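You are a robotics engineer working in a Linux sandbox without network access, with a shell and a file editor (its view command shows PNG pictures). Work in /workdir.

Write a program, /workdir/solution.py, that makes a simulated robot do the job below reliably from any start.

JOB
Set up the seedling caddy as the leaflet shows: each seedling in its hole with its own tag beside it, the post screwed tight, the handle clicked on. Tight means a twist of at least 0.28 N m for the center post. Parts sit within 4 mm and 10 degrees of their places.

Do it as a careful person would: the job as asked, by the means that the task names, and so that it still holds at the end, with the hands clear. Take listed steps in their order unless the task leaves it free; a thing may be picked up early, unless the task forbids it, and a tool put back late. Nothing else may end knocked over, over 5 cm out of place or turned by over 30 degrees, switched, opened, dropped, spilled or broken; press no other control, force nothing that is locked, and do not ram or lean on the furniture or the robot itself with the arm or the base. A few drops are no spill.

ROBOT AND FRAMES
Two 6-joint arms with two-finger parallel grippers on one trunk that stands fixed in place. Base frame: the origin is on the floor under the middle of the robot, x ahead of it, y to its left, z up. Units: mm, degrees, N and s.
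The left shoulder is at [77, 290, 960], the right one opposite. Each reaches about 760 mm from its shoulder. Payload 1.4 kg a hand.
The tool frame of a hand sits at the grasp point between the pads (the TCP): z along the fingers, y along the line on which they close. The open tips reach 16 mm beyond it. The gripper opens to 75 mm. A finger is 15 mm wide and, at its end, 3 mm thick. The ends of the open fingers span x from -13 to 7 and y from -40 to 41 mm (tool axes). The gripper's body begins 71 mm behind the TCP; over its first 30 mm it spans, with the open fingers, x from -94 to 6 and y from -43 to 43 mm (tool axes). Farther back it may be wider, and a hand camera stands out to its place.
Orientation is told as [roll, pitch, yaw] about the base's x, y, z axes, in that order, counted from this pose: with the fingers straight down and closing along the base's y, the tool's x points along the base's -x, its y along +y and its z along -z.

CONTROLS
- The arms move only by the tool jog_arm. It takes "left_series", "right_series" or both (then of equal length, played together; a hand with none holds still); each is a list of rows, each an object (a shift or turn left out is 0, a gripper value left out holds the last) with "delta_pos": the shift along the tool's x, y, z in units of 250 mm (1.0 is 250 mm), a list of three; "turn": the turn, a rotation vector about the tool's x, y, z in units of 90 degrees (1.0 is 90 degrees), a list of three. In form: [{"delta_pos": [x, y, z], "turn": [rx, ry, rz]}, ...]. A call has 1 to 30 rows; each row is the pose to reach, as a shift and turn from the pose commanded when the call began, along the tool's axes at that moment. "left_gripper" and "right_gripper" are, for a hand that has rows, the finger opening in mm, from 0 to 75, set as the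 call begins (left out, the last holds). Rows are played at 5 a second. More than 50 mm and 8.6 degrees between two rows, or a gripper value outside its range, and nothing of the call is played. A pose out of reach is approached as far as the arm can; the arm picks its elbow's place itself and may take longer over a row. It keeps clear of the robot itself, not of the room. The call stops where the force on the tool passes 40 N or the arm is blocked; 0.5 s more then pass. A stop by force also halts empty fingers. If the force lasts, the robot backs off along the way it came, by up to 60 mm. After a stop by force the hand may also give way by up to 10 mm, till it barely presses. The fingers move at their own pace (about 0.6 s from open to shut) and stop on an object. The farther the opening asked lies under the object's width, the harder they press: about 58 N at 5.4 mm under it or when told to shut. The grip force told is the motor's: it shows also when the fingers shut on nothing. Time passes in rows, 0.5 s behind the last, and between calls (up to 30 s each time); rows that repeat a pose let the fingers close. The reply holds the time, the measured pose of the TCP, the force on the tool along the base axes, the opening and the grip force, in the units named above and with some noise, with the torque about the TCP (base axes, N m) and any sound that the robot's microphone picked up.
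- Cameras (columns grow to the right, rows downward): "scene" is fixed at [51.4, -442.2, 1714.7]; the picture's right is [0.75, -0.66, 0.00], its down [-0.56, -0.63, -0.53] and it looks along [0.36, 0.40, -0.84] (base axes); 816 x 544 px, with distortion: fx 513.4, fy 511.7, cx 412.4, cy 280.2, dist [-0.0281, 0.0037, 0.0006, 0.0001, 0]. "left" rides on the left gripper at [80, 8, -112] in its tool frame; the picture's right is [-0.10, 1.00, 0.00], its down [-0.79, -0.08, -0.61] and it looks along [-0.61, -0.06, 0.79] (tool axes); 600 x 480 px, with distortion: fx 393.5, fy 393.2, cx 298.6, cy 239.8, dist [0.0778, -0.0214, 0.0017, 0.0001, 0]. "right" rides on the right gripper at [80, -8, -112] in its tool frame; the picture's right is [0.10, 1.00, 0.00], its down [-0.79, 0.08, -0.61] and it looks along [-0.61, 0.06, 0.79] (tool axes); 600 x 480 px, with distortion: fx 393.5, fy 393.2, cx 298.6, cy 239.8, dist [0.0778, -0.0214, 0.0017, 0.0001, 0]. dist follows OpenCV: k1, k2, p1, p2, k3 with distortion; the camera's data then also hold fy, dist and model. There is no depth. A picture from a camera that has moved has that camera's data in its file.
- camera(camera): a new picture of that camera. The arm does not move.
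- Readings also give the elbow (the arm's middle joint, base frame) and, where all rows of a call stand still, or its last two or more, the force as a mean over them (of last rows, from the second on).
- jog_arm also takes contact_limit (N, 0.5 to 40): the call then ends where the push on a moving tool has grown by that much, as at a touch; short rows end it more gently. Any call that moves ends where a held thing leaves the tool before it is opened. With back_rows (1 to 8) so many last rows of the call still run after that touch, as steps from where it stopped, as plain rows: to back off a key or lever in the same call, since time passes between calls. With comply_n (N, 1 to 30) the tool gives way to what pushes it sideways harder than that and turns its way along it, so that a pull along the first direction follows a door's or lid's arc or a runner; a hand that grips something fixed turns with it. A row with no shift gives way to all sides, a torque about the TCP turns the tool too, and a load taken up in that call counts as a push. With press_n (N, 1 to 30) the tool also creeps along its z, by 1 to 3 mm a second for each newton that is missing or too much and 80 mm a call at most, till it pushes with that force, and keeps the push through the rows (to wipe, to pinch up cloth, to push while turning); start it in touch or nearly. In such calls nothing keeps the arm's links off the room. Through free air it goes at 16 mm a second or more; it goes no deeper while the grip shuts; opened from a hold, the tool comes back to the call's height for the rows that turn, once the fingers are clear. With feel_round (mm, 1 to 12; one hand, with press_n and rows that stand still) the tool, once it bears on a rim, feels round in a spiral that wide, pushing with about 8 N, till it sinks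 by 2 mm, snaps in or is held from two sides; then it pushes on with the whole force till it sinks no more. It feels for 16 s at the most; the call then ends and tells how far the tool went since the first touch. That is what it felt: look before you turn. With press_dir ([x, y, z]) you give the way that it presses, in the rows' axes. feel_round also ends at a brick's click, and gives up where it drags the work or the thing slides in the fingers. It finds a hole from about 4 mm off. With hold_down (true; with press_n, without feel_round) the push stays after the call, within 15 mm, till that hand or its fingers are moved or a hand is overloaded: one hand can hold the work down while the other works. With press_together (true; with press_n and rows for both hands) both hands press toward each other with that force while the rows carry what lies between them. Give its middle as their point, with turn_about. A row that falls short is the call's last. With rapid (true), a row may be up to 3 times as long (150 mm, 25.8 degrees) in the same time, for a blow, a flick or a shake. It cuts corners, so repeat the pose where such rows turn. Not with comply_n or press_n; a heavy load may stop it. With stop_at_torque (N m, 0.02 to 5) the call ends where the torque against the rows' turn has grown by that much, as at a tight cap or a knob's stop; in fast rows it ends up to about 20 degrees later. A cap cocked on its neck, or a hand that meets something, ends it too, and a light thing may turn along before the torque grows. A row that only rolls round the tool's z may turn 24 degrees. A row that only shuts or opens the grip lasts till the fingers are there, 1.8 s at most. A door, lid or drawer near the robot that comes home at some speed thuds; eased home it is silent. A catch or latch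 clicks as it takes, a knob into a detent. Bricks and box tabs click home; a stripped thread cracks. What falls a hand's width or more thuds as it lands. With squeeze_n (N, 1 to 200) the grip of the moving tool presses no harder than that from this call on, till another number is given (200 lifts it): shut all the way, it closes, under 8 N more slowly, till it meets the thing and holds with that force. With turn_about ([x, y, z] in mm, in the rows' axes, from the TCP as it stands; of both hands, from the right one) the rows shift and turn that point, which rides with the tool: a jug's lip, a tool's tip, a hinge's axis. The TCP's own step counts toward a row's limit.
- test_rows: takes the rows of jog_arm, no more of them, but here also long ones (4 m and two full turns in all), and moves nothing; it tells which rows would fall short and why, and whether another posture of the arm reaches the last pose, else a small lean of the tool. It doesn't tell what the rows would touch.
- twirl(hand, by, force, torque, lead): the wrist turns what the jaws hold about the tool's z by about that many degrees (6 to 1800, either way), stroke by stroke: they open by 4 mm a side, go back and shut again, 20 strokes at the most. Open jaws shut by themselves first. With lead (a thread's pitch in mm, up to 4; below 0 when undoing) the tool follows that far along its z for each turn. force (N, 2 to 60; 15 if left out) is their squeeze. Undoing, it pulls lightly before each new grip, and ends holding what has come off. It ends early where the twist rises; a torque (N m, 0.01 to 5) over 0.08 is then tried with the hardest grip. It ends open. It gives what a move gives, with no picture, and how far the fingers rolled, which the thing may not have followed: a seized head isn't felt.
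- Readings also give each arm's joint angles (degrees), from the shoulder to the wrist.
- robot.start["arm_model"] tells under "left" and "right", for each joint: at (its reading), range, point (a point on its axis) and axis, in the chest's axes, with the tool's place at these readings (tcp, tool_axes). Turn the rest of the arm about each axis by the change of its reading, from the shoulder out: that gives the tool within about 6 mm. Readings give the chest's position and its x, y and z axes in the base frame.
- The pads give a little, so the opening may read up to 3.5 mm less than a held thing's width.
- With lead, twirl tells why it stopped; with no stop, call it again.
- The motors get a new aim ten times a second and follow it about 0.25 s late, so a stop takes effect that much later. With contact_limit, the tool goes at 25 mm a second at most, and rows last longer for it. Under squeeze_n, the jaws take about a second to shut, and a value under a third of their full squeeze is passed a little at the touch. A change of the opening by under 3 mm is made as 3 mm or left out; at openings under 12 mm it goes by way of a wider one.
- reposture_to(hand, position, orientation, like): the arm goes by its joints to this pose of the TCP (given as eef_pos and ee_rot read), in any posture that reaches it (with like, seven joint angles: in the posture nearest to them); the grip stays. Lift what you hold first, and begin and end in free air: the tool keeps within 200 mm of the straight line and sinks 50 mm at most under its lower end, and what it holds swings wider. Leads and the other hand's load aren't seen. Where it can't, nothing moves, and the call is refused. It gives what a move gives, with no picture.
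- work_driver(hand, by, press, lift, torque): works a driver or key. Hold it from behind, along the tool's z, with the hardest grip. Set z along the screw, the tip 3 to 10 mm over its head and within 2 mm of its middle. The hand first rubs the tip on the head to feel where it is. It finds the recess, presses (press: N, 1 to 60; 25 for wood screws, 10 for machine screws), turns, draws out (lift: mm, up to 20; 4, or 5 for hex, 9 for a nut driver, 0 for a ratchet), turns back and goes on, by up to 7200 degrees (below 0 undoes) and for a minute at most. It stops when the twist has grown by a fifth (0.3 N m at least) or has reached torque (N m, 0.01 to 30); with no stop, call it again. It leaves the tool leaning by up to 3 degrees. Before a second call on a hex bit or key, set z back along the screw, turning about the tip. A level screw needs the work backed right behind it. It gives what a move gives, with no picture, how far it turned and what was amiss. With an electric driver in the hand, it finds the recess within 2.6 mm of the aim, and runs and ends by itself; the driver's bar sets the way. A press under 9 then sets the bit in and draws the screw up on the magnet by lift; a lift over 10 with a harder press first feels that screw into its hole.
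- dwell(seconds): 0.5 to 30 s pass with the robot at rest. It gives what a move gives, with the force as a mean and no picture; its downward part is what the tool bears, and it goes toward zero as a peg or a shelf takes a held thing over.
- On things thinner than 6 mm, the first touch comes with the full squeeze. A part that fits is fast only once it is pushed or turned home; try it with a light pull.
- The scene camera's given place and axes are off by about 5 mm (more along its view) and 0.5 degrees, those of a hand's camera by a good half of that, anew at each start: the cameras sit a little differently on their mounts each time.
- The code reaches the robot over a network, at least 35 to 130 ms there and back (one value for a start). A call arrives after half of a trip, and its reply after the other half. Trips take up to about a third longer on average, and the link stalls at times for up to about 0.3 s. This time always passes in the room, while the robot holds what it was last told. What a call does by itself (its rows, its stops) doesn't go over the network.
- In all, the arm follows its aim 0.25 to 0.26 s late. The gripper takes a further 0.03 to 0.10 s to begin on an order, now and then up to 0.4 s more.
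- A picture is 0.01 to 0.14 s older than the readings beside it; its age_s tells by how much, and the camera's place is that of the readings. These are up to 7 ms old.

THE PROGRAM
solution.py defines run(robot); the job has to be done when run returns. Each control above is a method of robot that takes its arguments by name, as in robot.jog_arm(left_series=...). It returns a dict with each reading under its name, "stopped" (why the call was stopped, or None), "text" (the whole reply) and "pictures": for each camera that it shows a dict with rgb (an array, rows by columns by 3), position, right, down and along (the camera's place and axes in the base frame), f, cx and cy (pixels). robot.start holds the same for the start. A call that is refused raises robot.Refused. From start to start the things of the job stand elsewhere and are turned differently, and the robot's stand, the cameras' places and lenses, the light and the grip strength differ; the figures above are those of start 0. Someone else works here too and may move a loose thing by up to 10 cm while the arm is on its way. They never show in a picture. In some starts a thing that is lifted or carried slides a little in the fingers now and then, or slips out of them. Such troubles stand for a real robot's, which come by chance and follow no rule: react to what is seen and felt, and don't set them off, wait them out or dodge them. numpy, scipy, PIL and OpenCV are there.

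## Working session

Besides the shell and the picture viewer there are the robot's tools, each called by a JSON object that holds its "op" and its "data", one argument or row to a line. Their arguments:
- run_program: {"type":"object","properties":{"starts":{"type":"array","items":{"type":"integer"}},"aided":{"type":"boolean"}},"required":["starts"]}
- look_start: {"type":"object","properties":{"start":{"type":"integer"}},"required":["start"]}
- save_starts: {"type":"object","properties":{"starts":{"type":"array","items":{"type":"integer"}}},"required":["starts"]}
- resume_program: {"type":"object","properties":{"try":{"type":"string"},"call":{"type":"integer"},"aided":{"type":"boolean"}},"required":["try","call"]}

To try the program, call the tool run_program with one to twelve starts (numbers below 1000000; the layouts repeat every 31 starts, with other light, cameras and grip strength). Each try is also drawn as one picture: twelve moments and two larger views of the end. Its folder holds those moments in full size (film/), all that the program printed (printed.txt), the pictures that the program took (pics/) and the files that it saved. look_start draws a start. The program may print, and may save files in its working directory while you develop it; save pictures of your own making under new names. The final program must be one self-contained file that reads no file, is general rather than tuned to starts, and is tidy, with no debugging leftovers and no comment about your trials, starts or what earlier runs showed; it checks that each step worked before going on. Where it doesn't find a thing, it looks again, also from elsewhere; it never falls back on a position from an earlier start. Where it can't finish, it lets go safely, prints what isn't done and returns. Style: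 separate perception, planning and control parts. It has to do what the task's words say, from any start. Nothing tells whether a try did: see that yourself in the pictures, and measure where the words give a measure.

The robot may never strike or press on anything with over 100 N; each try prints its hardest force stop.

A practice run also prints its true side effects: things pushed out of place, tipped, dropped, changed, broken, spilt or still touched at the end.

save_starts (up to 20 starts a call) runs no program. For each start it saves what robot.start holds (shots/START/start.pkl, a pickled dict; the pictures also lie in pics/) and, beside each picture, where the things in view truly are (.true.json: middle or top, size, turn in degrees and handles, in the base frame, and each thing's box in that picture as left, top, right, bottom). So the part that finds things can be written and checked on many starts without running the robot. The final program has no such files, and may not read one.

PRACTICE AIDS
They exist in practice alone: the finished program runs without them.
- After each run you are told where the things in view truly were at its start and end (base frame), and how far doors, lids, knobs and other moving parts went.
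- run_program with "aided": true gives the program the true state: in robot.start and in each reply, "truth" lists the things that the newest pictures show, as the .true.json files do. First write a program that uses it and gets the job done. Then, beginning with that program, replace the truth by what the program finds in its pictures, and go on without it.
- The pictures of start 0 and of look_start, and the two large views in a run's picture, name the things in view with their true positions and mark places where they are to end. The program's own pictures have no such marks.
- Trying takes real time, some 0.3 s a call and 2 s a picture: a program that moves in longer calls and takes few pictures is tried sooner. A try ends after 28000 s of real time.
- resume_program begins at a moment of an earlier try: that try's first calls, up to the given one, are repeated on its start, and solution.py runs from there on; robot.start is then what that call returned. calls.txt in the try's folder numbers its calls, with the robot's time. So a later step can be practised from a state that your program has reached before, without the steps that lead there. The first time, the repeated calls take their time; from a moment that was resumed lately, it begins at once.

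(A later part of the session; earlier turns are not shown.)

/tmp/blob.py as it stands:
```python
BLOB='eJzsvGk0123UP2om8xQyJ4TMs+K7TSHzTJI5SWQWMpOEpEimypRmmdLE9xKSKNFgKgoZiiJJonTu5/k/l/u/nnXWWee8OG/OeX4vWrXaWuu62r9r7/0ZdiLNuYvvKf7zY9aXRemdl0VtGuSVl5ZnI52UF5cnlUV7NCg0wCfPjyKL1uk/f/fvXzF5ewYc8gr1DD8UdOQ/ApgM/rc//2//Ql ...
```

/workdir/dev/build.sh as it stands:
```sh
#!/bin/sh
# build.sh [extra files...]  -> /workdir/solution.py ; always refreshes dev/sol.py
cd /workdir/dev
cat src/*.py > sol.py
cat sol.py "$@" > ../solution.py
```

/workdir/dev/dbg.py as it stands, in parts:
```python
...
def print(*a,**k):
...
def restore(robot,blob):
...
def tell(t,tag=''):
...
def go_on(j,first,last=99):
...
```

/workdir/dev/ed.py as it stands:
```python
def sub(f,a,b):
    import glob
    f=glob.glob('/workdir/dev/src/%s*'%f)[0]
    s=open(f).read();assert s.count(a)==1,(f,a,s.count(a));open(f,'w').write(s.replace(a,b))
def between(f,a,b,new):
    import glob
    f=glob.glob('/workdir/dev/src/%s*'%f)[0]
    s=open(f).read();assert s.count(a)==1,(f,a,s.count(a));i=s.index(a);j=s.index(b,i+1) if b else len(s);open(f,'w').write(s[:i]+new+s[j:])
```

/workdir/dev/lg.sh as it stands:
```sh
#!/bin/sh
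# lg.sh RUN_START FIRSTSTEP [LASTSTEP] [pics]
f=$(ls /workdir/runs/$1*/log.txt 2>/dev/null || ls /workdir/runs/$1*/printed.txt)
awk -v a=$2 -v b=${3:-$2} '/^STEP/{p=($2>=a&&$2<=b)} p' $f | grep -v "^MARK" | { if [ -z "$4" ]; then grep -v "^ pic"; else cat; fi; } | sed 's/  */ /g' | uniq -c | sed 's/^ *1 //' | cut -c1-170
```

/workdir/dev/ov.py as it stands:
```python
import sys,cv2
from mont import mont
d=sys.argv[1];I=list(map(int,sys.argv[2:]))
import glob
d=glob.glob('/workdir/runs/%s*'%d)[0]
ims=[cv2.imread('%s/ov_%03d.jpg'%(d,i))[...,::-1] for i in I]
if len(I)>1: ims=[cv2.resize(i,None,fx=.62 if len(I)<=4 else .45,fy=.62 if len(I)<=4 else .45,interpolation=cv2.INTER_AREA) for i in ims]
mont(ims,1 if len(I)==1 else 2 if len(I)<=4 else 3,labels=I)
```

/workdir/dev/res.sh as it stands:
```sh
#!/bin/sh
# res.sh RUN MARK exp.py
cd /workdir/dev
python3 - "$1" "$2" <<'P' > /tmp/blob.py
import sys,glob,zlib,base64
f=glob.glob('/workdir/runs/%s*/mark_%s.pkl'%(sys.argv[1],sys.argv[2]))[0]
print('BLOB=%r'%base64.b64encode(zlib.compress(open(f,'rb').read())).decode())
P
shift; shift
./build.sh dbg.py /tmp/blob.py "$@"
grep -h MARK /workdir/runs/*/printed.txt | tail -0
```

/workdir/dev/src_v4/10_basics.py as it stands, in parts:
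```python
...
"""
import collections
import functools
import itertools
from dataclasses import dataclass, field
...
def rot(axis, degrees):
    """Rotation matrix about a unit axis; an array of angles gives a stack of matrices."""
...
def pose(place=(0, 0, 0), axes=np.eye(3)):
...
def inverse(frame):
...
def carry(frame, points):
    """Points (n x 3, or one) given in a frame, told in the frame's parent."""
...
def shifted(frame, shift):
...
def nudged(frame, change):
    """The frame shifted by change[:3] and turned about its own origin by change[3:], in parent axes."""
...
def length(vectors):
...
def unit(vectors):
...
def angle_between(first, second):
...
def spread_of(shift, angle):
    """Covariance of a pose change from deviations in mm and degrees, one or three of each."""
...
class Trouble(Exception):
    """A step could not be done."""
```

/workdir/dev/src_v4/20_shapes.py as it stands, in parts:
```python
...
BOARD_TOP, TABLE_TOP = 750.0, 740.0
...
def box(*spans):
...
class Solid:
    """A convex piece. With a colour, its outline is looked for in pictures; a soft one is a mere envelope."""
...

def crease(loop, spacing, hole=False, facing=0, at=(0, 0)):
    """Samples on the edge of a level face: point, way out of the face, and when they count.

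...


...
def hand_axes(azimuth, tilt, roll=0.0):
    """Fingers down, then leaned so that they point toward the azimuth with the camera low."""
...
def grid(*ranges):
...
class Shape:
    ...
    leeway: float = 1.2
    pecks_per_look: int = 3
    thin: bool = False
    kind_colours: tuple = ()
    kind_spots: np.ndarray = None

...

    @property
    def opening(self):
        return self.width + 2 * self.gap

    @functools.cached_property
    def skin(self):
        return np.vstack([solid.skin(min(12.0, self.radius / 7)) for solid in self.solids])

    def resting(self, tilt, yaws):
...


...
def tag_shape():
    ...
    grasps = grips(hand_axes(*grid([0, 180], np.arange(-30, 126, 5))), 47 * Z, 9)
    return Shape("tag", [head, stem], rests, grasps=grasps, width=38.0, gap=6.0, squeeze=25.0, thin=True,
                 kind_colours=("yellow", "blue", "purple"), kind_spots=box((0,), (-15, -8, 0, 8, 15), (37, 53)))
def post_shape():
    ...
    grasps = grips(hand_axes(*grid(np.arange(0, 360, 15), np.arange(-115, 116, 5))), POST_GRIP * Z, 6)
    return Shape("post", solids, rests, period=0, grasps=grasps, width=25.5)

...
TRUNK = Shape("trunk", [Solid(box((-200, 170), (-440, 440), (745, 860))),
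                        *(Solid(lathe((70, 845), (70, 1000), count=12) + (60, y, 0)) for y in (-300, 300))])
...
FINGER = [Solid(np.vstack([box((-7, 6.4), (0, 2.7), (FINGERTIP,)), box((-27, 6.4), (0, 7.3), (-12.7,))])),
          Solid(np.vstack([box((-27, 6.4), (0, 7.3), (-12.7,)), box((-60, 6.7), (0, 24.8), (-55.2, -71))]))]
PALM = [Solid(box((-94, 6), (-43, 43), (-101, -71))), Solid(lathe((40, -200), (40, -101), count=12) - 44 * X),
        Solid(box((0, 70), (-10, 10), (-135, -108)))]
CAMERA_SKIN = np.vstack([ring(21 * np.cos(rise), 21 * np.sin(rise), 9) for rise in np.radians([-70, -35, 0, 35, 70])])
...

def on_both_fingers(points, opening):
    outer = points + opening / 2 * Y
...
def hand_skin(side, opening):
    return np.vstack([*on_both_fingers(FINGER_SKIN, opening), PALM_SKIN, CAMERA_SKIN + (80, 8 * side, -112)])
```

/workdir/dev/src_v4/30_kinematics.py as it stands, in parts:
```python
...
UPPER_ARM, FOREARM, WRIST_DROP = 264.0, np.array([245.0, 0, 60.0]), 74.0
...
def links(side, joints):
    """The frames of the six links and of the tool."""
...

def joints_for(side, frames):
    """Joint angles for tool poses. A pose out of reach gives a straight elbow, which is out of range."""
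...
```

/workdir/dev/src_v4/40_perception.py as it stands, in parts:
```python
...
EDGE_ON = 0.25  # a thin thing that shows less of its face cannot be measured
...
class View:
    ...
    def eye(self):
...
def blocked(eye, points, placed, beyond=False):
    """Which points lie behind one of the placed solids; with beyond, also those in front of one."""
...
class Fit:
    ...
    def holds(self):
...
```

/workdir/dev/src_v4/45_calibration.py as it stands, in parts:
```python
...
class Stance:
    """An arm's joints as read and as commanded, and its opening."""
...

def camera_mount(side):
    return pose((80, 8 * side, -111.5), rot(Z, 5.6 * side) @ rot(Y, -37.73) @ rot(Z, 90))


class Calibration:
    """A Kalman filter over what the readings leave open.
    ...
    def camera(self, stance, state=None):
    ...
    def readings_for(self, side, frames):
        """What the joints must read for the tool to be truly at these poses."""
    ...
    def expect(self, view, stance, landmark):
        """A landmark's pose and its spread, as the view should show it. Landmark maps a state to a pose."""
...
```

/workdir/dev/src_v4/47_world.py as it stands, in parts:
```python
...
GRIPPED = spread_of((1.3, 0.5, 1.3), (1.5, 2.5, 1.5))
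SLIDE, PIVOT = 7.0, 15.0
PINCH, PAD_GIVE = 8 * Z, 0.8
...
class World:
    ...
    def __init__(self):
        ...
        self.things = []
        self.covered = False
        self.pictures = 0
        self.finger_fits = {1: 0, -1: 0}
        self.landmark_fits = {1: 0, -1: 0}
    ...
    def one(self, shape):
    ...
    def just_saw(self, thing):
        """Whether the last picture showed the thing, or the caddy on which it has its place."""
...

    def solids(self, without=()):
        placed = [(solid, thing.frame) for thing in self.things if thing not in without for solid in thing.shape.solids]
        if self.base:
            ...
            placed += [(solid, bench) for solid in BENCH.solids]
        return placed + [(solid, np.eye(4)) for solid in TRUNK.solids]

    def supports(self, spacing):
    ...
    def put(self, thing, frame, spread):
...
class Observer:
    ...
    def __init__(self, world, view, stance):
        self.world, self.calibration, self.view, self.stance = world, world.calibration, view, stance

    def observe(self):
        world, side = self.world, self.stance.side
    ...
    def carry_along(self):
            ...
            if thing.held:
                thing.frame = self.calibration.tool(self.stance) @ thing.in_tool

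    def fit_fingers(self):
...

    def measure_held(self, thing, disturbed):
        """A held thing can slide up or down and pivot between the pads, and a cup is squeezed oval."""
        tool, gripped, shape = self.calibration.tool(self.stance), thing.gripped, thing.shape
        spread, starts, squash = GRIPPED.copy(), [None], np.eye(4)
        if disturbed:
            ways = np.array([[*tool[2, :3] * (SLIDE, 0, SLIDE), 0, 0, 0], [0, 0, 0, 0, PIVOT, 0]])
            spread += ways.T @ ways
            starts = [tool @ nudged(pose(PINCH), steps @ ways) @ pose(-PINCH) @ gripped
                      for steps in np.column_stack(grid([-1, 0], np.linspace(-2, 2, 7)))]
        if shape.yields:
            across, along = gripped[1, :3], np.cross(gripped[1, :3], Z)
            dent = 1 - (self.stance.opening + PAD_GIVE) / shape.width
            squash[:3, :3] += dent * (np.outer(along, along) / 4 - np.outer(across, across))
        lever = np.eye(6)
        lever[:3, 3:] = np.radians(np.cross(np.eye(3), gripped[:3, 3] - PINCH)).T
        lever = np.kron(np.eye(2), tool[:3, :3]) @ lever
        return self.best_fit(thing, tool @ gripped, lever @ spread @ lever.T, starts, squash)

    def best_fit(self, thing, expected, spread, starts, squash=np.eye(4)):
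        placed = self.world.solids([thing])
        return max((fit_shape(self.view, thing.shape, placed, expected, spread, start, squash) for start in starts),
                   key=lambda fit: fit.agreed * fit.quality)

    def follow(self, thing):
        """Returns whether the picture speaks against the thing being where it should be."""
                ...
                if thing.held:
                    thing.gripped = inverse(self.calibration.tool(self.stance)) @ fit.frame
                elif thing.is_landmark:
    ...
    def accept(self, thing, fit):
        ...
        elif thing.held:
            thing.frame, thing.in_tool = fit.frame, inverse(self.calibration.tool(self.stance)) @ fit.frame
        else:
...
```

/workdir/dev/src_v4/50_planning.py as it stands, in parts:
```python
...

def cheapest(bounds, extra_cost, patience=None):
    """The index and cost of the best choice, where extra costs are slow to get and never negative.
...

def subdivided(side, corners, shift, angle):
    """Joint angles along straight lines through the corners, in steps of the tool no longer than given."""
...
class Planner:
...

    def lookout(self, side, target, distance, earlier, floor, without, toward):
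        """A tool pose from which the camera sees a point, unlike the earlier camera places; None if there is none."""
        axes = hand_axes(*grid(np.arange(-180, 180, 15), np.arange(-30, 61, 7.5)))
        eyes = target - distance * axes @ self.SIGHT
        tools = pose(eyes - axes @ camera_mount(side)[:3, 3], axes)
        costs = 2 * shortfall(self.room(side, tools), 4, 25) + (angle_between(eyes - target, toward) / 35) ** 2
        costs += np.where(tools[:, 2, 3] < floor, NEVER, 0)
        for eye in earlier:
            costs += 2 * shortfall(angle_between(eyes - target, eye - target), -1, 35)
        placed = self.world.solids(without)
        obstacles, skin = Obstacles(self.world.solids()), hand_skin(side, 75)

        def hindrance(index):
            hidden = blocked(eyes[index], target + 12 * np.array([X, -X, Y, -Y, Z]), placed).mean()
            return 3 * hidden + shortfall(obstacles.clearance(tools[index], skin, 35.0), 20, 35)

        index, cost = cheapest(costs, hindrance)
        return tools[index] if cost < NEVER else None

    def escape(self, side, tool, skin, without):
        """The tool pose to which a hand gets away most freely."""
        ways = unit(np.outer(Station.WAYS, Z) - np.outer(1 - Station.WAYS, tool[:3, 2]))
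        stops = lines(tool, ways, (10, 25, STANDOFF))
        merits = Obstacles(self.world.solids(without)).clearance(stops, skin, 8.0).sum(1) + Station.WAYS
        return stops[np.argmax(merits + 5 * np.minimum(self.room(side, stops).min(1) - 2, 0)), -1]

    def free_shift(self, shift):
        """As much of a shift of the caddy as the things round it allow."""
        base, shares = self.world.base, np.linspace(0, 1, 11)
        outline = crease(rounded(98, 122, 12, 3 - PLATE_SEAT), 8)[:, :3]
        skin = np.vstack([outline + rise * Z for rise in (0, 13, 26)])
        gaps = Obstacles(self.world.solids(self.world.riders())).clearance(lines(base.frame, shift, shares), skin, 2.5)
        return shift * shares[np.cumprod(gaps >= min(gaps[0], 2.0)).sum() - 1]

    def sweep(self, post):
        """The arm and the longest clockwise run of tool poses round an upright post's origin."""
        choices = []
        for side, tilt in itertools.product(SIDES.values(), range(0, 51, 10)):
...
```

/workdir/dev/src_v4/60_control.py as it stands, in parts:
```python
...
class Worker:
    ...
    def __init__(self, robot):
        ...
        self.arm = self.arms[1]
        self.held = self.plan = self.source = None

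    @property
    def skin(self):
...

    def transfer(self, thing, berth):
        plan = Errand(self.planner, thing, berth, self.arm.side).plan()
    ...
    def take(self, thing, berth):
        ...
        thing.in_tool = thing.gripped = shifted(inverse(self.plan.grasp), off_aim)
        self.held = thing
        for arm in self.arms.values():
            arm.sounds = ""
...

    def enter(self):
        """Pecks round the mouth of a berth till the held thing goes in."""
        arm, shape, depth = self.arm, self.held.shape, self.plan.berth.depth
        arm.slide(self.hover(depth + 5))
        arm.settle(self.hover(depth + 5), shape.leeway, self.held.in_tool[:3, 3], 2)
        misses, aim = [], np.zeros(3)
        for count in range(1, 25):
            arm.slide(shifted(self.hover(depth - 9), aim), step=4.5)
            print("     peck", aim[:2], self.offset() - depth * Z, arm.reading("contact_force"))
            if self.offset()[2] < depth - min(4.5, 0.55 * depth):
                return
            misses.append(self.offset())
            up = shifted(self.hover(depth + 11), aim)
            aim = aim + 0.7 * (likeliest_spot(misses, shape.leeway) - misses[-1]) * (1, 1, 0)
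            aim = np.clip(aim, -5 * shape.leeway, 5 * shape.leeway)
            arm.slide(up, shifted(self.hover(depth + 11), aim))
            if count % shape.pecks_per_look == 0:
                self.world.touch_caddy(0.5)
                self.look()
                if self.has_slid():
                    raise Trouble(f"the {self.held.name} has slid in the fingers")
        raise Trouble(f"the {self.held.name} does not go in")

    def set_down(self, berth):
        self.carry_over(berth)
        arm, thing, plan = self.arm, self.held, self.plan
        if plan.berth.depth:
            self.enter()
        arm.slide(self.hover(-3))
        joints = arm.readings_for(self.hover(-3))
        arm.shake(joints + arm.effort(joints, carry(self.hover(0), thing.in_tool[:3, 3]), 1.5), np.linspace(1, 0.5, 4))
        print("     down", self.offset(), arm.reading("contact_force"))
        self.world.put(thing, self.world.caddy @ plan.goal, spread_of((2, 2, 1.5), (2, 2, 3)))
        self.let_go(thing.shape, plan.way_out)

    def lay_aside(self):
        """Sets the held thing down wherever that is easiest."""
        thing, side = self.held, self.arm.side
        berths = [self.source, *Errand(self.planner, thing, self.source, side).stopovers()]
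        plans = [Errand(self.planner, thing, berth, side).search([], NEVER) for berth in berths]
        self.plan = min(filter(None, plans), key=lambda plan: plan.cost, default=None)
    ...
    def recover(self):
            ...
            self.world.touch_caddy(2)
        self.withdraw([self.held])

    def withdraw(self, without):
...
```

```bash
cd /workdir/dev; cat > /tmp/p1.py <<'E'
from ed import *
# --- arm solids
sub('30_',"def joints_for(side, frames):",'''def arm_solids(side, joints, tool, opening):
    """Envelopes of an arm's limbs and hand, each with its pose."""
    fingers = [padded(corners, 1.5) for solid in FINGER for corners in on_both_fingers(solid.corners, opening)]
    hand = [*fingers, *PALM, Solid(CAMERA_SKIN + camera_mount(side)[:3, 3])]
    limbs = [padded([0 * Z, end], 50) for end in (UPPER_ARM * Z, FOREARM, -WRIST_DROP * Z)]
    return [(solid, tool) for solid in hand] + list(zip(limbs, links(side, joints)[1:]))


def joints_for(side, frames):''')
sub('45_','''def camera_mount(side):
    return pose((80, 8 * side, -111.5), rot(Z, 5.6 * side) @ rot(Y, -37.73) @ rot(Z, 90))


''','')
sub('20_',"def on_both_fingers(points, opening):",'''def camera_mount(side):
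    return pose((80, 8 * side, -111.5), rot(Z, 5.6 * side) @ rot(Y, -37.73) @ rot(Z, 90))


def on_both_fingers(points, opening):''')
sub('20_',"CAMERA_SKIN + (80, 8 * side, -112)])","CAMERA_SKIN + camera_mount(side)[:3, 3]])")
sub('20_',"def crease(loop,",'''def padded(points, margin):
    return Solid((np.asarray(points)[:, None] + box(*[(-margin, margin)] * 3)).reshape(-1, 3))


def crease(loop,''')
sub('20_',"    pecks_per_look: int = 3\n","    pecks_per_look: int = 3\n    needs_spotter: bool = False\n")
sub('20_',"squeeze=25.0, thin=True,","squeeze=25.0, thin=True, needs_spotter=True,")
sub('20_',"period=0, grasps=grasps, width=25.5)","period=0, grasps=grasps, width=25.5, needs_spotter=True)")
# --- world
sub('47_',"        self.covered = False\n","        self.covered = False\n        self.bystander, self.bystander_solids = None, []\n")
sub('47_',"        return placed + [(solid, np.eye(4)) for solid in TRUNK.solids]\n",'''        return placed + [(solid, np.eye(4)) for solid in TRUNK.solids] + self.bystander_solids

    def stand_by(self, stance):
        """Notes an arm that stands still over the bench while the other one moves and looks; None if there is none."""
        self.bystander, self.bystander_solids = stance, []
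        if stance:
            self.bystander_solids = arm_solids(stance.side, stance.read, self.calibration.tool(stance), stance.opening)
''')
sub('47_',"    def solids(self, without=()):\n","    def solids(self, without=()):\n")
sub('47_',"world, world.calibration, view, stance\n","world, world.calibration, view, stance\n        self.holder = world.bystander or stance\n")
sub('47_',"thing.frame = self.calibration.tool(self.stance) @ thing.in_tool\n","thing.frame = self.calibration.tool(self.holder) @ thing.in_tool\n        self.world.stand_by(self.world.bystander)\n")
between('47_',"    def measure_held(","    def best_fit",'''    def measure_held(self, thing, disturbed):
        """A held thing can slide up or down and pivot between the pads, and a cup is squeezed oval."""
        holder, shape, from_aside = self.holder, thing.shape, self.holder is not self.stance
        tool, gripped = self.calibration.tool(holder), thing.in_tool if from_aside else thing.gripped
        spread, starts, squash = GRIPPED.copy(), [None], np.eye(4)
        if disturbed:
            ways = np.array([[*tool[2, :3] * (SLIDE, 0, SLIDE), 0, 0, 0], [0, 0, 0, 0, PIVOT, 0]])
            spread += ways.T @ ways
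            starts = [tool @ nudged(pose(PINCH), steps @ ways) @ pose(-PINCH) @ gripped
                      for steps in np.column_stack(grid([-1, 0], np.linspace(-2, 2, 7)))]
        if shape.yields:
            across, along = gripped[1, :3], np.cross(gripped[1, :3], Z)
            dent = 1 - (holder.opening + PAD_GIVE) / shape.width
            squash[:3, :3] += dent * (np.outer(along, along) / 4 - np.outer(across, across))
        lever = np.eye(6)
        lever[:3, 3:] = np.radians(np.cross(np.eye(3), gripped[:3, 3] - PINCH)).T
        lever = np.kron(np.eye(2), tool[:3, :3]) @ lever
        spread = lever @ spread @ lever.T
        if from_aside:
            spread += self.calibration.expect(self.view, self.stance,
                                              lambda states: self.calibration.tool(holder, states) @ gripped)[1]
        return self.best_fit(thing, tool @ gripped, spread, starts, squash)

''')
sub('47_',"thing.gripped = inverse(self.calibration.tool(self.stance)) @ fit.frame","thing.gripped = inverse(self.calibration.tool(self.holder)) @ fit.frame")
sub('47_',"fit.frame, inverse(self.calibration.tool(self.stance)) @ fit.frame","fit.frame, inverse(self.calibration.tool(self.holder)) @ fit.frame")
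# --- planning
between('50_',"    def lookout(","    def escape(",'''    def lookout(self, side, target, distance, earlier, floor, without, toward):
        """A tool pose from which the camera sees a point, unlike the earlier camera places; None if there is none."""
        def dislike(sights):
            repeats = sum(shortfall(angle_between(sights, eye - target), -1, 35) for eye in earlier)
            return 2 * repeats + (angle_between(sights, toward) / 35) ** 2

        return self.best_view(side, target + 12 * np.array([X, -X, Y, -Y, Z]), [distance], floor, without, dislike)

    def side_view(self, side, thing, mouth):
        """A tool pose from which the free arm sees a held thing's foot, across the line of sight of the holding arm."""
        own_sight = unit(self.calibration.camera(self.world.bystander)[:3, 3] - mouth)

        def dislike(sights):
            costs = 4 * (unit(sights) @ own_sight) ** 2 + ((length(sights) - 200) / 130) ** 2 + 2 * unit(sights)[:, 2] ** 2
            return costs + thing.shape.thin * shortfall(np.abs(unit(sights) @ thing.frame[:3, 0]), EDGE_ON + 0.06, 0.45)

        foot = mouth + np.vstack([np.outer(np.arange(2, 40, 6), Z), 5 * X + 2 * Z, -5 * X + 2 * Z])
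        return self.best_view(side, foot, np.arange(230, 441, 30), BOARD_TOP, [thing], dislike)

    def best_view(self, side, points, distances, floor, without, dislike):
        """The tool pose with a free view of the points whose line from them to the camera is least disliked."""
        azimuths, tilts, distances = grid(np.arange(-180, 180, 15), np.arange(-30, 61, 7.5), distances)
        axes = hand_axes(azimuths, tilts)
        sights = -distances[:, None] * (axes @ self.SIGHT)
        eyes = points.mean(0) + sights
        tools = pose(eyes - axes @ camera_mount(side)[:3, 3], axes)
        costs = 2 * shortfall(self.room(side, tools), 4, 25) + dislike(sights) + np.where(tools[:, 2, 3] < floor, NEVER, 0)
        placed, obstacles, skin = self.world.solids(without), Obstacles(self.world.solids()), hand_skin(side, 75)

        def hindrance(index):
            hidden = blocked(eyes[index], points, placed).mean()
            return 3 * hidden + shortfall(obstacles.clearance(tools[index], skin, 35.0), 20, 35)

        index, cost = cheapest(costs, hindrance)
        return tools[index] if cost < NEVER else None

''')
between('50_',"def cheapest(","def subdivided",'''def cheapest(bounds, extra_cost):
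    """The index and cost of the best choice, where extra costs are slow to get and never negative."""
    best = (None, NEVER)
    for index in np.argsort(bounds):
        if bounds[index] >= best[1]:
            break
        best = min(best, (index, bounds[index] + extra_cost(index)), key=lambda pair: pair[1])
    return best


''')
# --- control
sub('10_',"import collections\n","import collections\nimport contextlib\n")
sub('60_','''    @property
    def tool(self):
        return self.calibration.tool(Stance(self.side, self.read, self.command, self.opening))
''','''    @property
    def stance(self):
        return Stance(self.side, self.read, self.command, self.opening)

    @property
    def tool(self):
        return self.calibration.tool(self.stance)
''')
sub('60_',"        self.held = self.plan = self.source = None\n","        self.held = self.plan = self.source = None\n        self.spotter_out, self.refusals = False, 0\n")
sub('60_',"    def transfer(self, thing, berth):",'''    @contextlib.contextmanager
    def other_arm(self):
        """Changes to the free arm for a while. The arm in use stands still with what it holds."""
        arm, held = self.arm, self.held
        if held:
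            held.frame = arm.tool @ held.in_tool
        self.world.stand_by(arm.stance)
        self.arm, self.held = self.arms[-arm.side], None
        try:
            yield
        finally:
            self.arm, self.held = arm, held
            self.world.stand_by(None)

    def call_spotter(self):
        """Sends the free arm to where it sees the held thing and the mouth of its berth from the side, if it can."""
        thing, mouth = self.held, carry(self.world.caddy @ self.plan.goal, self.plan.berth.depth * Z)
        with self.other_arm():
            tool = self.planner.side_view(self.arm.side, thing, mouth)
            if tool is not None:
                self.spotter_out = True
                self.go(tool)

    def dismiss_spotter(self):
        if self.spotter_out:
            with self.other_arm():
                self.park()
            self.spotter_out = False

    def check(self):
        """Looks at the caddy, with the spotter if there is one. Returns whether the held thing was seen."""
        with self.other_arm() if self.spotter_out else contextlib.nullcontext():
            self.look()
        return self.held and self.world.just_saw(self.held)

    def transfer(self, thing, berth):''')
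sub('60_',"        self.held = thing\n","        self.held, self.refusals = thing, 0\n")
between('60_',"    def enter(self):","    def lay_aside",'''    def enter(self):
        """Pecks round the mouth of a berth till the held thing goes in."""
        arm, shape, depth = self.arm, self.held.shape, self.plan.berth.depth
        arm.slide(self.hover(depth + 6))
        if shape.needs_spotter:
            self.call_spotter()
        if self.spotter_out:
            self.check()
            tell(self.held, "spotted"); print("     hover", self.offset() - depth * Z)
        arm.settle(self.hover(depth + 6), 0.7 * shape.leeway, self.held.in_tool[:3, 3])
        misses, aim = [], np.zeros(3)
        for count in range(1, 25):
            arm.slide(shifted(self.hover(depth - 9), aim), step=4.5)
            print("     peck", aim[:2], self.offset() - depth * Z, arm.reading("contact_force"))
            beside = self.spotter_out and self.check() and length(self.offset()[:2]) > 4
            if self.spotter_out: tell(self.held, "spotted"); print("     seen", self.offset() - depth * Z)
            if self.offset()[2] < depth - min(4.5, 0.55 * depth) and not beside:
                return
            misses.append(self.offset())
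            up = shifted(self.hover(depth + 11), aim)
            if beside:
                up = shifted(arm.tool, (depth + 11 - self.offset()[2]) * Z)
            aim = aim + np.clip(0.7 * (likeliest_spot(misses, shape.leeway) - misses[-1]) * (1, 1, 0), -2 * shape.leeway, 2 * shape.leeway)
            aim = np.clip(aim, -7 * shape.leeway, 7 * shape.leeway)
            arm.slide(up, shifted(self.hover(depth + 11), aim))
            if count % shape.pecks_per_look == 0:
                self.world.touch_caddy(0.5)
                self.check()
            if self.has_slid():
                raise Trouble(f"the {self.held.name} has slid in the fingers")
        raise Trouble(f"the {self.held.name} does not go in")

    def lower(self):
        """Lowers the held thing till it bears. If it is stuck on the way it is not let go, unless that keeps happening."""
        arm = self.arm
        arm.slide(self.hover(-3))
        joints = arm.readings_for(self.hover(-3))
        arm.shake(joints + arm.effort(joints, carry(self.hover(0), self.held.in_tool[:3, 3]), 1.5), np.linspace(1, 0.5, 4))
        print("     down", self.offset(), arm.reading("contact_force"))
        if length(self.offset()) > 6.5:
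            self.check()
            print("     down again", self.offset()); tell(self.held)
            if length(self.offset()) > 6.5 and self.refusals < 2:
                self.refusals += 1
                raise Trouble(f"the {self.held.name} does not go down into its place")

    def set_down(self, berth):
        self.carry_over(berth)
        thing, plan = self.held, self.plan
        if plan.berth.depth:
            self.enter()
        self.lower()
        self.world.put(thing, self.world.caddy @ plan.goal, spread_of((2, 2, 1.5), (2, 2, 3)))
        self.let_go(thing.shape, plan.way_out)
        if self.spotter_out:
            self.check()
        self.dismiss_spotter()

''')
sub('60_',"        self.withdraw([self.held])\n","        self.dismiss_spotter()\n        self.withdraw([self.held])\n")
E
python3 /tmp/p1.py; cat > e5.py <<'E'
def run(robot):
    j,=restore(robot,BLOB);w=j.world
    w.stand_by(None);j.spotter_out=False;j.refusals=0
    go_on(j,9,16)
E
./res.sh 030_start69 s9 e5.py; python3 -c "import sol"
```

```text
Traceback (most recent call last):
  File "/tmp/p1.py", line 1, in <module>
    from ed import *
ModuleNotFoundError: No module named 'ed'
```

```bash
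cd /workdir/dev; PYTHONPATH=. python3 /tmp/p1.py && ./res.sh 030_start69 s9 e5.py; python3 -c "import sol"
```

```text
(no output)
```

{"op": "resume_program", "data": {
  "try": "030_start69",
  "call": 235,
  "aided": true
}}

```text
start 69: the program ran to its end; ended at 1349 s after 365 calls; force stops 0; side effects: none; picture: runs/032_start69/film.png
truly, at the start (base frame, mm): cup plate middle [557.0, 289.0, 764.0], turned -83.0 degrees; collard seedling middle [660.0, -213.0, 794.0], turned 90.0 degrees; collard tag middle [459.0, -380.0, 778.0], turned -90.0 degrees; kohlrabi seedling middle [554.0, -210.0, 794.0], turned -100.0 degrees; kohlrabi tag middle [409.0, -380.0, 778.0], turned -90.0 degrees; mustard seedling middle [679.0, -339.0, 795.0], turned -70.0 degrees; mustard tag middle [409.0, -210.0, 778.0], turned -90.0 degrees; mustard seedling middle [601.0, -372.0, 795.0], turned -82.0 degrees; mustard tag middle [459.0, -295.0, 778.0], turned -90.0 degrees; collard seedling middle [554.0, -296.0, 794.0], turned -88.0 degrees; collard tag middle [459.0, -210.0, 778.0], turned -90.0 degrees; kohlrabi seedling middle [617.0, -522.0, 764.0], turned -2.0 degrees; kohlrabi tag middle [409.0, -295.0, 778.0], turned -90.0 degrees; center post middle [360.0, 196.0, 757.0], turned -104.0 degrees; carry handle middle [404.0, 364.0, 761.0], turned 94.0 degrees; caddy board middle [544.0, -20.0, 754.0], turned -90.0 degrees
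truly, at the end (base frame, mm): cup plate middle [526.0, -23.0, 783.0], turned -90.0 degrees; collard tag middle [612.0, -23.0, 808.0], turned -91.0 degrees; kohlrabi seedling middle [569.0, -102.0, 798.0], turned -58.0 degrees; kohlrabi tag middle [611.0, -103.0, 808.0], turned -90.0 degrees; mustard tag middle [441.0, -102.0, 808.0], turned -91.0 degrees; mustard seedling middle [482.0, -102.0, 799.0], turned -81.0 degrees; collard seedling middle [569.0, -24.0, 798.0], turned 3.0 degrees; kohlrabi seedling middle [482.0, -22.0, 798.0], turned 47.0 degrees; kohlrabi tag middle [441.0, -22.0, 808.0], turned -90.0 degrees; center post middle [526.0, -22.0, 851.0], turned 60.0 degrees; carry handle middle [404.0, 364.0, 761.0], turned 94.0 degrees
solution.py:1586: RuntimeWarning: invalid value encountered in multiply
  return costs + thing.shape.thin * shortfall(np.abs(unit(sights) @ thing.frame[:3, 0]), EDGE_ON + 0.06, 0.45)
```

```bash
cd /workdir/dev; ./lg.sh 032_start69 9 15 | cut -c1-150
```

```text
STEP 9 set a mustard tag t=0 real 419
PLAN t=518 mustard tag R cost 4.7 tilt 5>5 az 2>2 [-85. -80. 30.] STOPOVER
 before mustard tag seen [-155.18 -189.66 0.24] yaw -0.1 tilt 0.3 
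 width 37.1 20.8 [-0.76 -0.07 0.29 -0.09 -1.2 -0.13]
 held mustard tag seen [-156.32 -190.2 34.46] yaw 0.1 tilt 0.6 
 spotted mustard tag seen [-125.89 -84.06 49.25] yaw 0.8 tilt 1.2 
 hover [-1.79 -0.48 7.34]
 peck [0. 0.] [0.36 0.87 0.38] [2.5, 1.8, 7.7]
 spotted mustard tag seen [-123.1 -82.57 43.08] yaw 0.5 tilt 0.4 
 seen [1. 1.01 1.18]
 peck [-0.91 -0.92] [ 0. -0.96 -8.22] [1.6, 1.3, 1.3]
 spotted mustard tag seen [-124.1 -84.43 33.54] yaw 0.7 tilt 0.2 
 seen [ 0.05 -0.84 -8.36]
 down [0.14 0.54 0.16] [3.1, 1.4, 3.2]
 after mustard tag seen [-123.59 -84.12 29.9 ] yaw 0.1 tilt 0.8 
PLAN t=577 mustard tag R cost 4.8 tilt 10>10 az 6>2 [-85. 0. 30.] STOPOVER
 before mustard tag seen [-104.8 -273.81 -1.06] yaw 0.5 tilt 0.9 
 width 37.3 20.5 [-0.02 -0.05 -0.97 0.03 -0.07 0.5 ]
 held mustard tag seen [-106.59 -274.03 34.15] yaw 0.2 tilt 0.8 
 spotted mustard tag seen [-127.65 -1.85 50.01] yaw 0.5 tilt 0.4 
 hover [-2.87 2.1 8.1 ]
 peck [0. 0.] [-1.31 1.79 -4.09] [0.1, -0.6, 2.1]
 spotted mustard tag seen [-125.2 -1.97 38.46] yaw 0.6 tilt 1.8 
 seen [-0.4 2.01 -3.44]
 peck [ 0.28 -1.4 ] [ 0.39 0.84 -6.34] [1.1, 1.2, 1.4]
 spotted mustard tag seen [-124.86 -3.47 35.68] yaw 0.6 tilt 0.3 
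 seen [-0.05 0.51 -6.23]
 down [-0.47 1.02 0.51] [1.7, 1.6, 2.5]
 after mustard tag seen [-125.19 -3.45 29.63] yaw 2.8 tilt 2.0 
PLAN t=644 mustard tag L cost 1.6 tilt 39>40 az 3>1 [85. 80. 30.] 
 before mustard tag seen [-125.18 -4.62 29.73] yaw 1.6 tilt 1.2 
 width 37.7 22.4 [-1.06 3.05 -0.51 -2.58 -0.08 2.15]
 held mustard tag seen [-126.43 -2.92 64.79] yaw 1.4 tilt 3.6 
 spotted mustard tag seen [44.61 76.46 50.44] yaw 0.8 tilt 1.0 true [44. 76. 79.] yaw -89.0 tilt 1 err [ 0.15 0.43 -0.56]
 hover [ 0.51 -1.53 8.38]
 peck [0. 0.] [-0.55 -2.37 -5.08] [-5.5, 3.4, 0.8]
 spotted mustard tag seen [43.37 75.25 37.1 ] yaw 1.1 tilt 1.0 true [44. 75. 65.] yaw -90.0 tilt 1 err [-0.85 0.69 0.09]
 seen [-0.75 -2.67 -4.96]
 down [ 1.73 -1.01 -0.82] [0.7, -1.7, 0.9]
 after mustard tag seen [45.84 76.4 29.61] yaw 0.8 tilt 0.3 true [46. 76. 58.] yaw -91.0 tilt 0 err [-0.31 0.4 -0.39]
STEP 10 set a collard tag t=702 real 626
PLAN t=710 collard tag R cost 2.2 tilt 40>40 az 1>1 [85. 0. 30.] 
 before collard tag seen [-104.73 -359. -0.44] yaw 0.2 tilt 0.2 true [-105. -360. 28.] yaw -90.0 tilt 0 err [ 0.31 0.91 -0.44]
 width 37.1 21.7 [ 1.56 0.57 -0.38 -0.02 -0.2 0.71]
 held collard tag seen [-106.74 -359.56 35.78] yaw -0.7 tilt 0.8 true [-107. -360. 64.] yaw -91.0 tilt 1 err [ 0.12 0.07 -0.22]
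 spotted collard tag seen [39.61 -4.77 51.14] yaw 0.2 tilt 3.0 true [41. -4. 79.] yaw -90.0 tilt 3 err [-0.15 -0. 0.1 ]
 hover [-5.61 -1.61 9.12]
 peck [0. 0.] [-0.34 -0.07 -8.37] [0.6, 0.6, 0.3]
 spotted collard tag seen [45.04 -3.47 34.58] yaw 0.1 tilt 0.6 true [45. -3. 63.] yaw -90.0 tilt 1 err [-0.22 -0.38 -0.42]
 seen [-0.17 -0.25 -7.43]
 down [1.58 0.15 0.21] [3.7, 2.7, 1.9]
 after collard tag seen [45.45 -1.75 30.64] yaw 0.8 tilt 0.5 true [46. -2. 58.] yaw -90.0 tilt 0 err [-0.72 0.05 0.64]
STEP 11 set a kohlrabi tag t=751 real 675
PLAN t=756 kohlrabi tag R cost 1.0 tilt 36>35 az 1>1 [ 85. -80. 30.] 
 before kohlrabi tag seen [-154.17 -359.7 -0.15] yaw 0.2 tilt 0.9 true [-155. -360. 28.] yaw -90.0 tilt 0 err [ 0.39 0.23 -0.15]
 width 37.1 20.9 [ 2.24 0.17 -0.96 0.06 1.35 0.36]
 held kohlrabi tag seen [-155.84 -358.54 36.22] yaw -0.2 tilt 0.4 true [-157. -360. 64.] yaw -90.0 tilt 0 err [1.25 1.32 0.22]
 spotted kohlrabi tag seen [ 41.87 -83.42 51.37] yaw 0.2 tilt 1.4 true [ 43. -84. 79.] yaw -90.0 tilt 2 err [-0.53 0.93 0.36]
 hover [-3.93 -1. 9.35]
 peck [0. 0.] [-0.25 0.53 -6.44] [-1.3, -0.9, 0.6]
 spotted kohlrabi tag UNSEEN [ 45.55 -81.95 35.58] yaw 0.3 tilt 0.1 true [ 46. -82. 64.] yaw -90.0 tilt 1 err [-0.49 0.04 -0.42]
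 seen [-0.18 0.53 -6.45]
 down [ 0.78 1.93 -0.02] [4.0, 1.9, 2.3]
 after kohlrabi tag seen [ 46.14 -81.52 30.13] yaw 0.6 tilt 0.7 true [ 47. -82. 58.] yaw -90.0 tilt 0 err [-0.84 0.12 0.13]
STEP 12 set a collard tag t=805 real 736
PLAN t=808 collard tag R cost 0.3 tilt 20>20 az -0>1 [-85. 80. 30.] 
 before collard tag seen [-105.94 -190.76 0.54] yaw -0.8 tilt 0.4 true [-105. -190. 28.] yaw -90.0 tilt 0 err [-0.75 -0.67 0.54]
 width 37.4 22.0 [-1.29 1.55 -0.48 -1.74 -1.34 -0.05]
 held collard tag seen [-105.95 -189.85 36.48] yaw -0.4 tilt 1.3 true [-106. -191. 65.] yaw -90.0 tilt 2 err [-0.24 0.56 -0.53]
 spotted collard tag seen [-127.07 77.26 45.78] yaw 0.6 tilt 1.3 true [-126. 76. 73.] yaw -90.0 tilt 1 err [-0.46 1.15 0.77]
 hover [-2.37 0.99 3.86]
 peck [0. 0.] [-0.65 0.08 -9.59] [-6.5, -7.4, -0.6]
 spotted collard tag UNSEEN [-125.35 76.33 32.33] yaw 0.1 tilt 0.2 true [-124. 75. 60.] yaw -90.0 tilt 0 err [-1.33 1.24 0.33]
 seen [-0.66 0.08 -9.59]
 down [-0.22 1.9 0.89] [1.2, 1.2, 3.4]
 after collard tag seen [-123.37 75.84 29.78] yaw 0.7 tilt 1.0 true [-124. 76. 58.] yaw -90.0 tilt 0 err [ 0.2 -0.36 -0.23]
STEP 13 set a kohlrabi tag t=857 real 811
PLAN t=861 kohlrabi tag R cost 0.1 tilt 10>10 az 0>1 [-85. 0. 30.] 
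 before kohlrabi tag seen [-154.75 -274.76 -0.04] yaw -0.1 tilt 0.4 true [-155. -275. 28.] yaw -90.0 tilt 0 err [ 0.04 0.31 -0.04]
 width 37.3 21.7 [-1.17 0.02 -1.3 0.14 0.23 -0.01]
 held kohlrabi tag seen [-156.27 -274.69 38.08] yaw -0.2 tilt 0.7 true [-157. -275. 66.] yaw -90.0 tilt 1 err [0.57 0.6 0.07]
 spotted kohlrabi tag UNSEEN [-124.66 -1.57 50.72] yaw 0.0 tilt 0.6 true [-126. -3. 79.] yaw -90.0 tilt 0 err [ 1.29 1.16 -0.28]
 hover [-0.76 1.97 8.78]
 peck [0. 0.] [ 0. 1. -6.05] [1.4, 0.4, 1.6]
 spotted kohlrabi tag UNSEEN [-123.92 -2.56 35.89] yaw 0.1 tilt 0.4 true [-125. -3. 64.] yaw -90.0 tilt 0 err [ 0.9 0.36 -0.11]
 seen [ 0.01 1.01 -6.05]
 down [-0.21 1.29 -0.32] [-1.5, -1.5, 2.6]
 after kohlrabi tag UNSEEN [-123.37 -2.77 29.64] yaw 0.4 tilt 0.4 true [-124. -3. 58.] yaw -90.0 tilt 0 err [ 0.47 0.1 -0.37]
STEP 14 set a mustard tag t=909 real 879
STEP 15 screw the post tight t=909 real 879
PLAN t=925 post L cost 1.9 tilt 40>55 az 45>-89 [ 0. 0. 53.5] 
 before post seen [-160.39 247.79 10.68] yaw -92.8 tilt 95.0 true [-204. 216. 7.] yaw -104.0 tilt 97 err [ 0.9 0.76 -0.95]
 width 26.1 56.6 [ 1.56 -1.32 -2.03 0.53 2.11 -0.74]
 held post seen [-160.74 248.88 48.95] yaw -103.2 tilt 97.1 true [-204. 216. 43.] yaw -109.0 tilt 97 err [ 1.03 1.54 -0.61]
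 spotted post seen [-40.5 -2.13 65.76] yaw 89.9 tilt 0.2 true [-40. -3. 119.] yaw 91.0 tilt 0 err [-0.38 0.74 -0.24]
 hover [-1.06 0.67 6.25]
 peck [0. 0.] [-0.38 1.43 -2.11] [0.4, 0.9, 2.3]
 spotted post seen [-39.13 -2.49 58.55] yaw 90.4 tilt 0.3 true [-40. -4. 111.] yaw 92.0 tilt 1 err [0.59 1.54 0.55]
 seen [ 0.38 0.23 -0.97]
 peck [-0.9 -0.37] [-1.41 -0.21 -5.55] [0.8, -0.9, 0.9]
 spotted post seen [-40.06 -2. 53.5 ] yaw 90.4 tilt 0.5 true [-40. -3. 106.] yaw 92.0 tilt 0 err [-0.54 0.85 0.5 ]
 seen [-0.49 0.66 -6.03]
 down [ 0.06 0.71 -0.51] [0.2, -0.2, 1.8]
 after post seen [-39.27 -1.68 52.82] yaw 90.5 tilt 0.6 true [-40. -3. 106.] yaw 92.0 tilt 0 err [ 0.23 1.14 -0.18]
 stroke post seen [-39.37 -3.3 52.33] yaw 89.7 tilt 0.6 true [-40. -3. 106.] yaw 92.0 tilt 0 err [ 0.69 -0.81 -0.68]
 twist 4.451558828883236 [-0.18, 0.15, 0.05] [3.9, 2.0, 9.3] 25.9
 twist 125.996019082987 [0.08, -0.03, 0.1] [-2.1, -1.5, 9.9] 25.9
 stroke post seen [-39.25 -2.84 51.21] yaw 89.9 tilt 1.6 true [-40. -3. 106.] yaw -35.0 tilt 0 err [ 0.46 1.61 -1.81]
 twist 4.484084543091882 [-0.08, -0.12, 0.04] [3.2, 1.1, 8.1] 25.9
 twist 125.94478775192317 [0.15, -0.17, 0.06] [-5.4, -4.2, 7.9] 25.9
 stroke post seen [-39.56 -1.11 50.78] yaw 89.9 tilt 0.8 true [-39. -3. 105.] yaw -162.0 tilt 0 err [-0.7 2.66 -1.22]
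 twist 4.358829265122523 [-0.2, 0.04, 0.04] [3.8, 1.3, 8.9] 25.7
 twist 126.24263637889919 [0.19, -0.14, 0.04] [-4.0, -4.0, 7.4] 25.7
 stroke post seen [-39.1 -1.33 50.23] yaw 89.7 tilt 1.1 true [-39. -3. 105.] yaw 71.0 tilt 0 err [-0.33 2.64 -1.78]
 twist 4.4362534329960965 [-0.13, -0.11, 0.08] [4.4, 1.1, 8.9] 26.0
 twist 126.2411479002646 [0.23, -0.08, 0.05] [-4.6, -4.0, 7.7] 26.0
 stroke post seen [-39.35 -1.01 49.59] yaw 90.2 tilt 0.9 true [-39. -3. 104.] yaw -55.0 tilt 0 err [-0.5 2.81 -1.42]
 twist 3.9640198087217016 [-0.02, -0.27, 0.05] [2.1, 0.6, 8.7] 25.9
 twist 125.65830735430131 [0.31, -0.02, 0.06] [-6.2, -7.2, 6.4] 25.9
 stroke post seen [-39.13 -1.15 49.11] yaw 90.4 tilt 1.1 true [-39. -3. 104.] yaw 178.0 tilt 0 err [-0.33 2.82 -1.9 ]
 twist 4.478461197326595 [-0.08, -0.13, 0.03] [3.2, 1.9, 8.4] 25.9
 twist 125.98166794589918 [0.24, -0.1, 0.05] [-1.0, -2.0, 8.7] 25.9
 stroke post seen [-38.87 -1.05 49.11] yaw 90.3 tilt 0.8 true [-39. -3. 103.] yaw 52.0 tilt 0 err [-0.06 2.69 -0.9 ]
 twist 4.456725716287593 [-0.17, -0.12, 0.02] [3.4, 1.3, 8.8] 26.0
 twist 125.64941481586499 [0.02, 0.01, 0.04] [-3.6, -4.3, 8.2] 26.0
 stroke post seen [-39.14 -0.54 48.18] yaw 90.5 tilt 1.2 true [-39. -3. 103.] yaw -75.0 tilt 0 err [-0.37 3.51 -1.83]
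 twist 4.361587846208636 [-0.21, -0.12, 0.03] [4.9, 1.4, 10.6] 25.7
 twist 125.45847761958464 [0.05, 0.16, 0.03] [-4.2, -4.4, 9.0] 25.7
 stroke post seen [-38.4 -0.73 47.89] yaw 90.3 tilt 0.8 true [-39. -3. 102.] yaw 159.0 tilt 0 err [ 0.41 2.96 -1.11]
 twist 3.9444366525176235 [-0.16, -0.08, 0.08] [3.2, 1.7, 8.5] 25.9
 twist 125.62722573253825 [0.13, -0.02, 0.02] [-4.9, -3.7, 8.3] 25.9
 stroke post seen [-38.42 -0.82 47.51] yaw 90.3 tilt 1.3 true [-39. -3. 102.] yaw 33.0 tilt 0 err [ 0.36 3.36 -1.51]
 twist 4.603685866430766 [-0.11, -0.1, 0.03] [-2.6, 0.0, 7.0] 25.9
 twist 125.66525706266992 [0.15, 0.08, 0.0] [-1.2, -0.1, 10.3] 25.9
 stroke post seen [-38.34 -0.8 47.02] yaw 90.2 tilt 0.6 true [-38. -3. 102.] yaw -93.0 tilt 0 err [-0.45 2.74 -1.99]
 twist 4.0851261476135505 [-0.22, -0.05, 0.06] [4.0, 0.7, 8.6] 25.9
 twist 125.95148371731841 [0.17, 0.02, 0.05] [-0.7, 0.1, 10.2] 25.9
 stroke post seen [-37.76 -0.44 46.65] yaw 90.4 tilt 1.2 true [-38. -3. 101.] yaw 140.0 tilt 0 err [-0.03 3.62 -1.36]
 twist 3.438001067693733 [0.09, -0.44, 0.07] [2.0, 0.0, 9.5] 26.0
 twist 123.66295902141917 [0.03, 0.32, 0.54] [3.3, -0.5, 10.0] 26.0
 stroke post seen [-37.75 -0.28 46.72] yaw 90.1 tilt 0.5 true [-38. -3. 101.] yaw 64.0 tilt 0 err [ 0.06 3.17 -1.28]
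 twist 2.019536062985196 [0.06, -0.24, 0.42] [4.2, -0.4, 7.8] 25.9
 twist 4.27647735073387 [-0.03, -0.2, 0.36] [0.6, -0.4, 9.0] 25.9
 twist 6.362837928782028 [0.05, -0.27, 0.5] [3.3, 0.7, 9.5] 26.0
 twist 8.48680366577571 [0.08, -0.22, 0.49] [3.6, -0.3, 9.3] 26.0
 twist 10.362139493712448 [0.08, -0.29, 0.45] [3.2, -0.8, 9.4] 26.0
 twist 12.54030532458421 [0.09, -0.24, 0.42] [3.4, 0.1, 7.3] 26.0
 twist 14.788022883387441 [0.02, -0.07, 0.48] [3.5, 1.0, 7.8] 25.9
 twist 17.407601932719388 [0.12, -0.19, 0.34] [1.7, -0.6, 6.1] 25.9
 twist 19.43055648575205 [0.02, -0.27, 0.45] [3.2, -0.3, 8.5] 25.7
 twist 21.296000883372926 [0.1, -0.17, 0.47] [3.1, 0.2, 7.4] 25.6
 twist 23.14813705611641 [0.09, -0.16, 0.46] [4.1, -0.3, 7.9] 25.6
 twist 24.758089457764925 [0.06, -0.18, 0.55] [3.2, -0.1, 7.8] 25.6
 twist 26.17696921620785 [-0.01, -0.09, 0.58] [3.9, 0.7, 7.0] 25.7
 kohlrabi seedling seen [ 4.07 -82.29 3.87] yaw 29.8 tilt 1.3 true [ 5. -82. 48.] yaw -58.0 tilt 0 err [-0.19 0.37 -0.14]
 collard seedling seen [-80.92 78.32 4.07] yaw -30.6 tilt 0.3 true [-81. 78. 48.] yaw 62.0 tilt 0 err [-0.07 0.51 0.07]
 plate seen [-37.23 -2.61 29.98] yaw -0.4 tilt 0.1 true [-38. -3. 33.] yaw -90.0 tilt 0 err [0.77 0.39 0.48]
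 mustard seedling seen [-80.9 -82.11 3.93] yaw -15.7 tilt 0.5 true [-82. -82. 49.] yaw -81.0 tilt 0 err [ 1.15 -0.47 -1.07]
 collard seedling seen [ 4.92 -3.46 4.29] yaw 88.9 tilt 0.4 true [ 5. -4. 48.] yaw 3.0 tilt 0 err [-0.16 0.87 0.29]
 kohlrabi seedling seen [-81.64 -2.07 4.03] yaw 164.1 tilt 0.3 true [-82. -2. 48.] yaw 47.0 tilt 0 err [0.16 0.09 0.03]
 mustard tag seen [-121.11 -82.02 29.43] yaw 0.4 tilt 1.1 true [-123. -82. 58.] yaw -91.0 tilt 0 err [ 2.24 0.39 -0.58]
 kohlrabi tag seen [-122.19 -1.8 30.12] yaw 0.0 tilt 0.1 true [-123. -2. 58.] yaw -90.0 tilt 0 err [0.79 0.22 0.12]
 kohlrabi tag seen [ 47.3 -83.21 30.04] yaw -0.7 tilt 0.7 true [ 47. -83. 58.] yaw -90.0 tilt 0 err [ 0.57 -0.4 0.04]
 collard tag seen [48.2 -1.97 30.02] yaw -0.4 tilt 0.5 true [48. -3. 58.] yaw -91.0 tilt 0 err [0.29 0.82 0.02]
 collard tag seen [-121.96 78.45 29.89] yaw -0.5 tilt 0.3 true [-122. 78. 58.] yaw -90.0 tilt 0 err [ 0.18 0.37 -0.11]
 mustard tag seen [49.19 77.02 29.87] yaw -1.6 tilt 0.3 true [48. 76. 58.] yaw -91.0 tilt 0 err [ 1.24 1.14 -0.13]
 mustard seedling seen [ 5.17 76.89 4.2 ] yaw 29.1 tilt 0.1 true [ 5. 76. 49.] yaw -50.0 tilt 0 err [ 0.09 0.85 -0.8 ]
 post seen [-37.2 -1.14 48.07] yaw 90.9 tilt 0.7 true [-38. -2. 101.] yaw 60.0 tilt 0 err [0.35 0.38 0.07]
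 handle seen [-176.62 382.86 15.76] yaw 2.1 tilt 104.3 true [-160. 384. 11.] yaw 94.0 tilt 104 err [1.24 0.06 0.19]
END t=1349 real 1506
```

```bash
cd /workdir/dev; ./lg.sh 032_start69 10 13 pics | grep -B1 "spotted" | grep "^ pic" | cut -c1-160
```

```text
 pic 81 c336 L 0.4s 16 SeSePlSeSeSeTaTaSe | pl:138/150 ta:26/28 
 pic 82 c339 L 0.4s 16 SeSePlSeSeSeTaTaSe | pl:139/150 ta:19/21 
 pic 88 c359 L 0.5s 16 SeSePlSeSeSeTaTaTaSe | pl:50/76 ta:27/32 
 pic 89 c364 L 0.4s 16 SeSePlSeSeSeTaTaSe | pl:56/76 ta:11/17 
 pic 95 c384 L 0.5s 16 SeSePlSeSeSeTaTaTaTaTaSe | pl:33/37 se:11/16 ta:20/21 
 pic 96 c389 L 0.4s 16 SeSePlSeSeSeTaTaTaTaSe | pl:28/34 se:11/16 ta:14/17 
 pic 102 c409 L 0.5s 16 SeSePlSeSeSeTaTaTaTaTaSe | pl:59/68 
 pic 103 c414 L 0.5s 16 SeSePlSeSeSeTaTaTaTaTaSe | pl:54/66 ta:15/16 
```

```bash
cd /workdir/dev; python3 ov.py 032_start69 81 89 95 102
```

```text
(no output)
```

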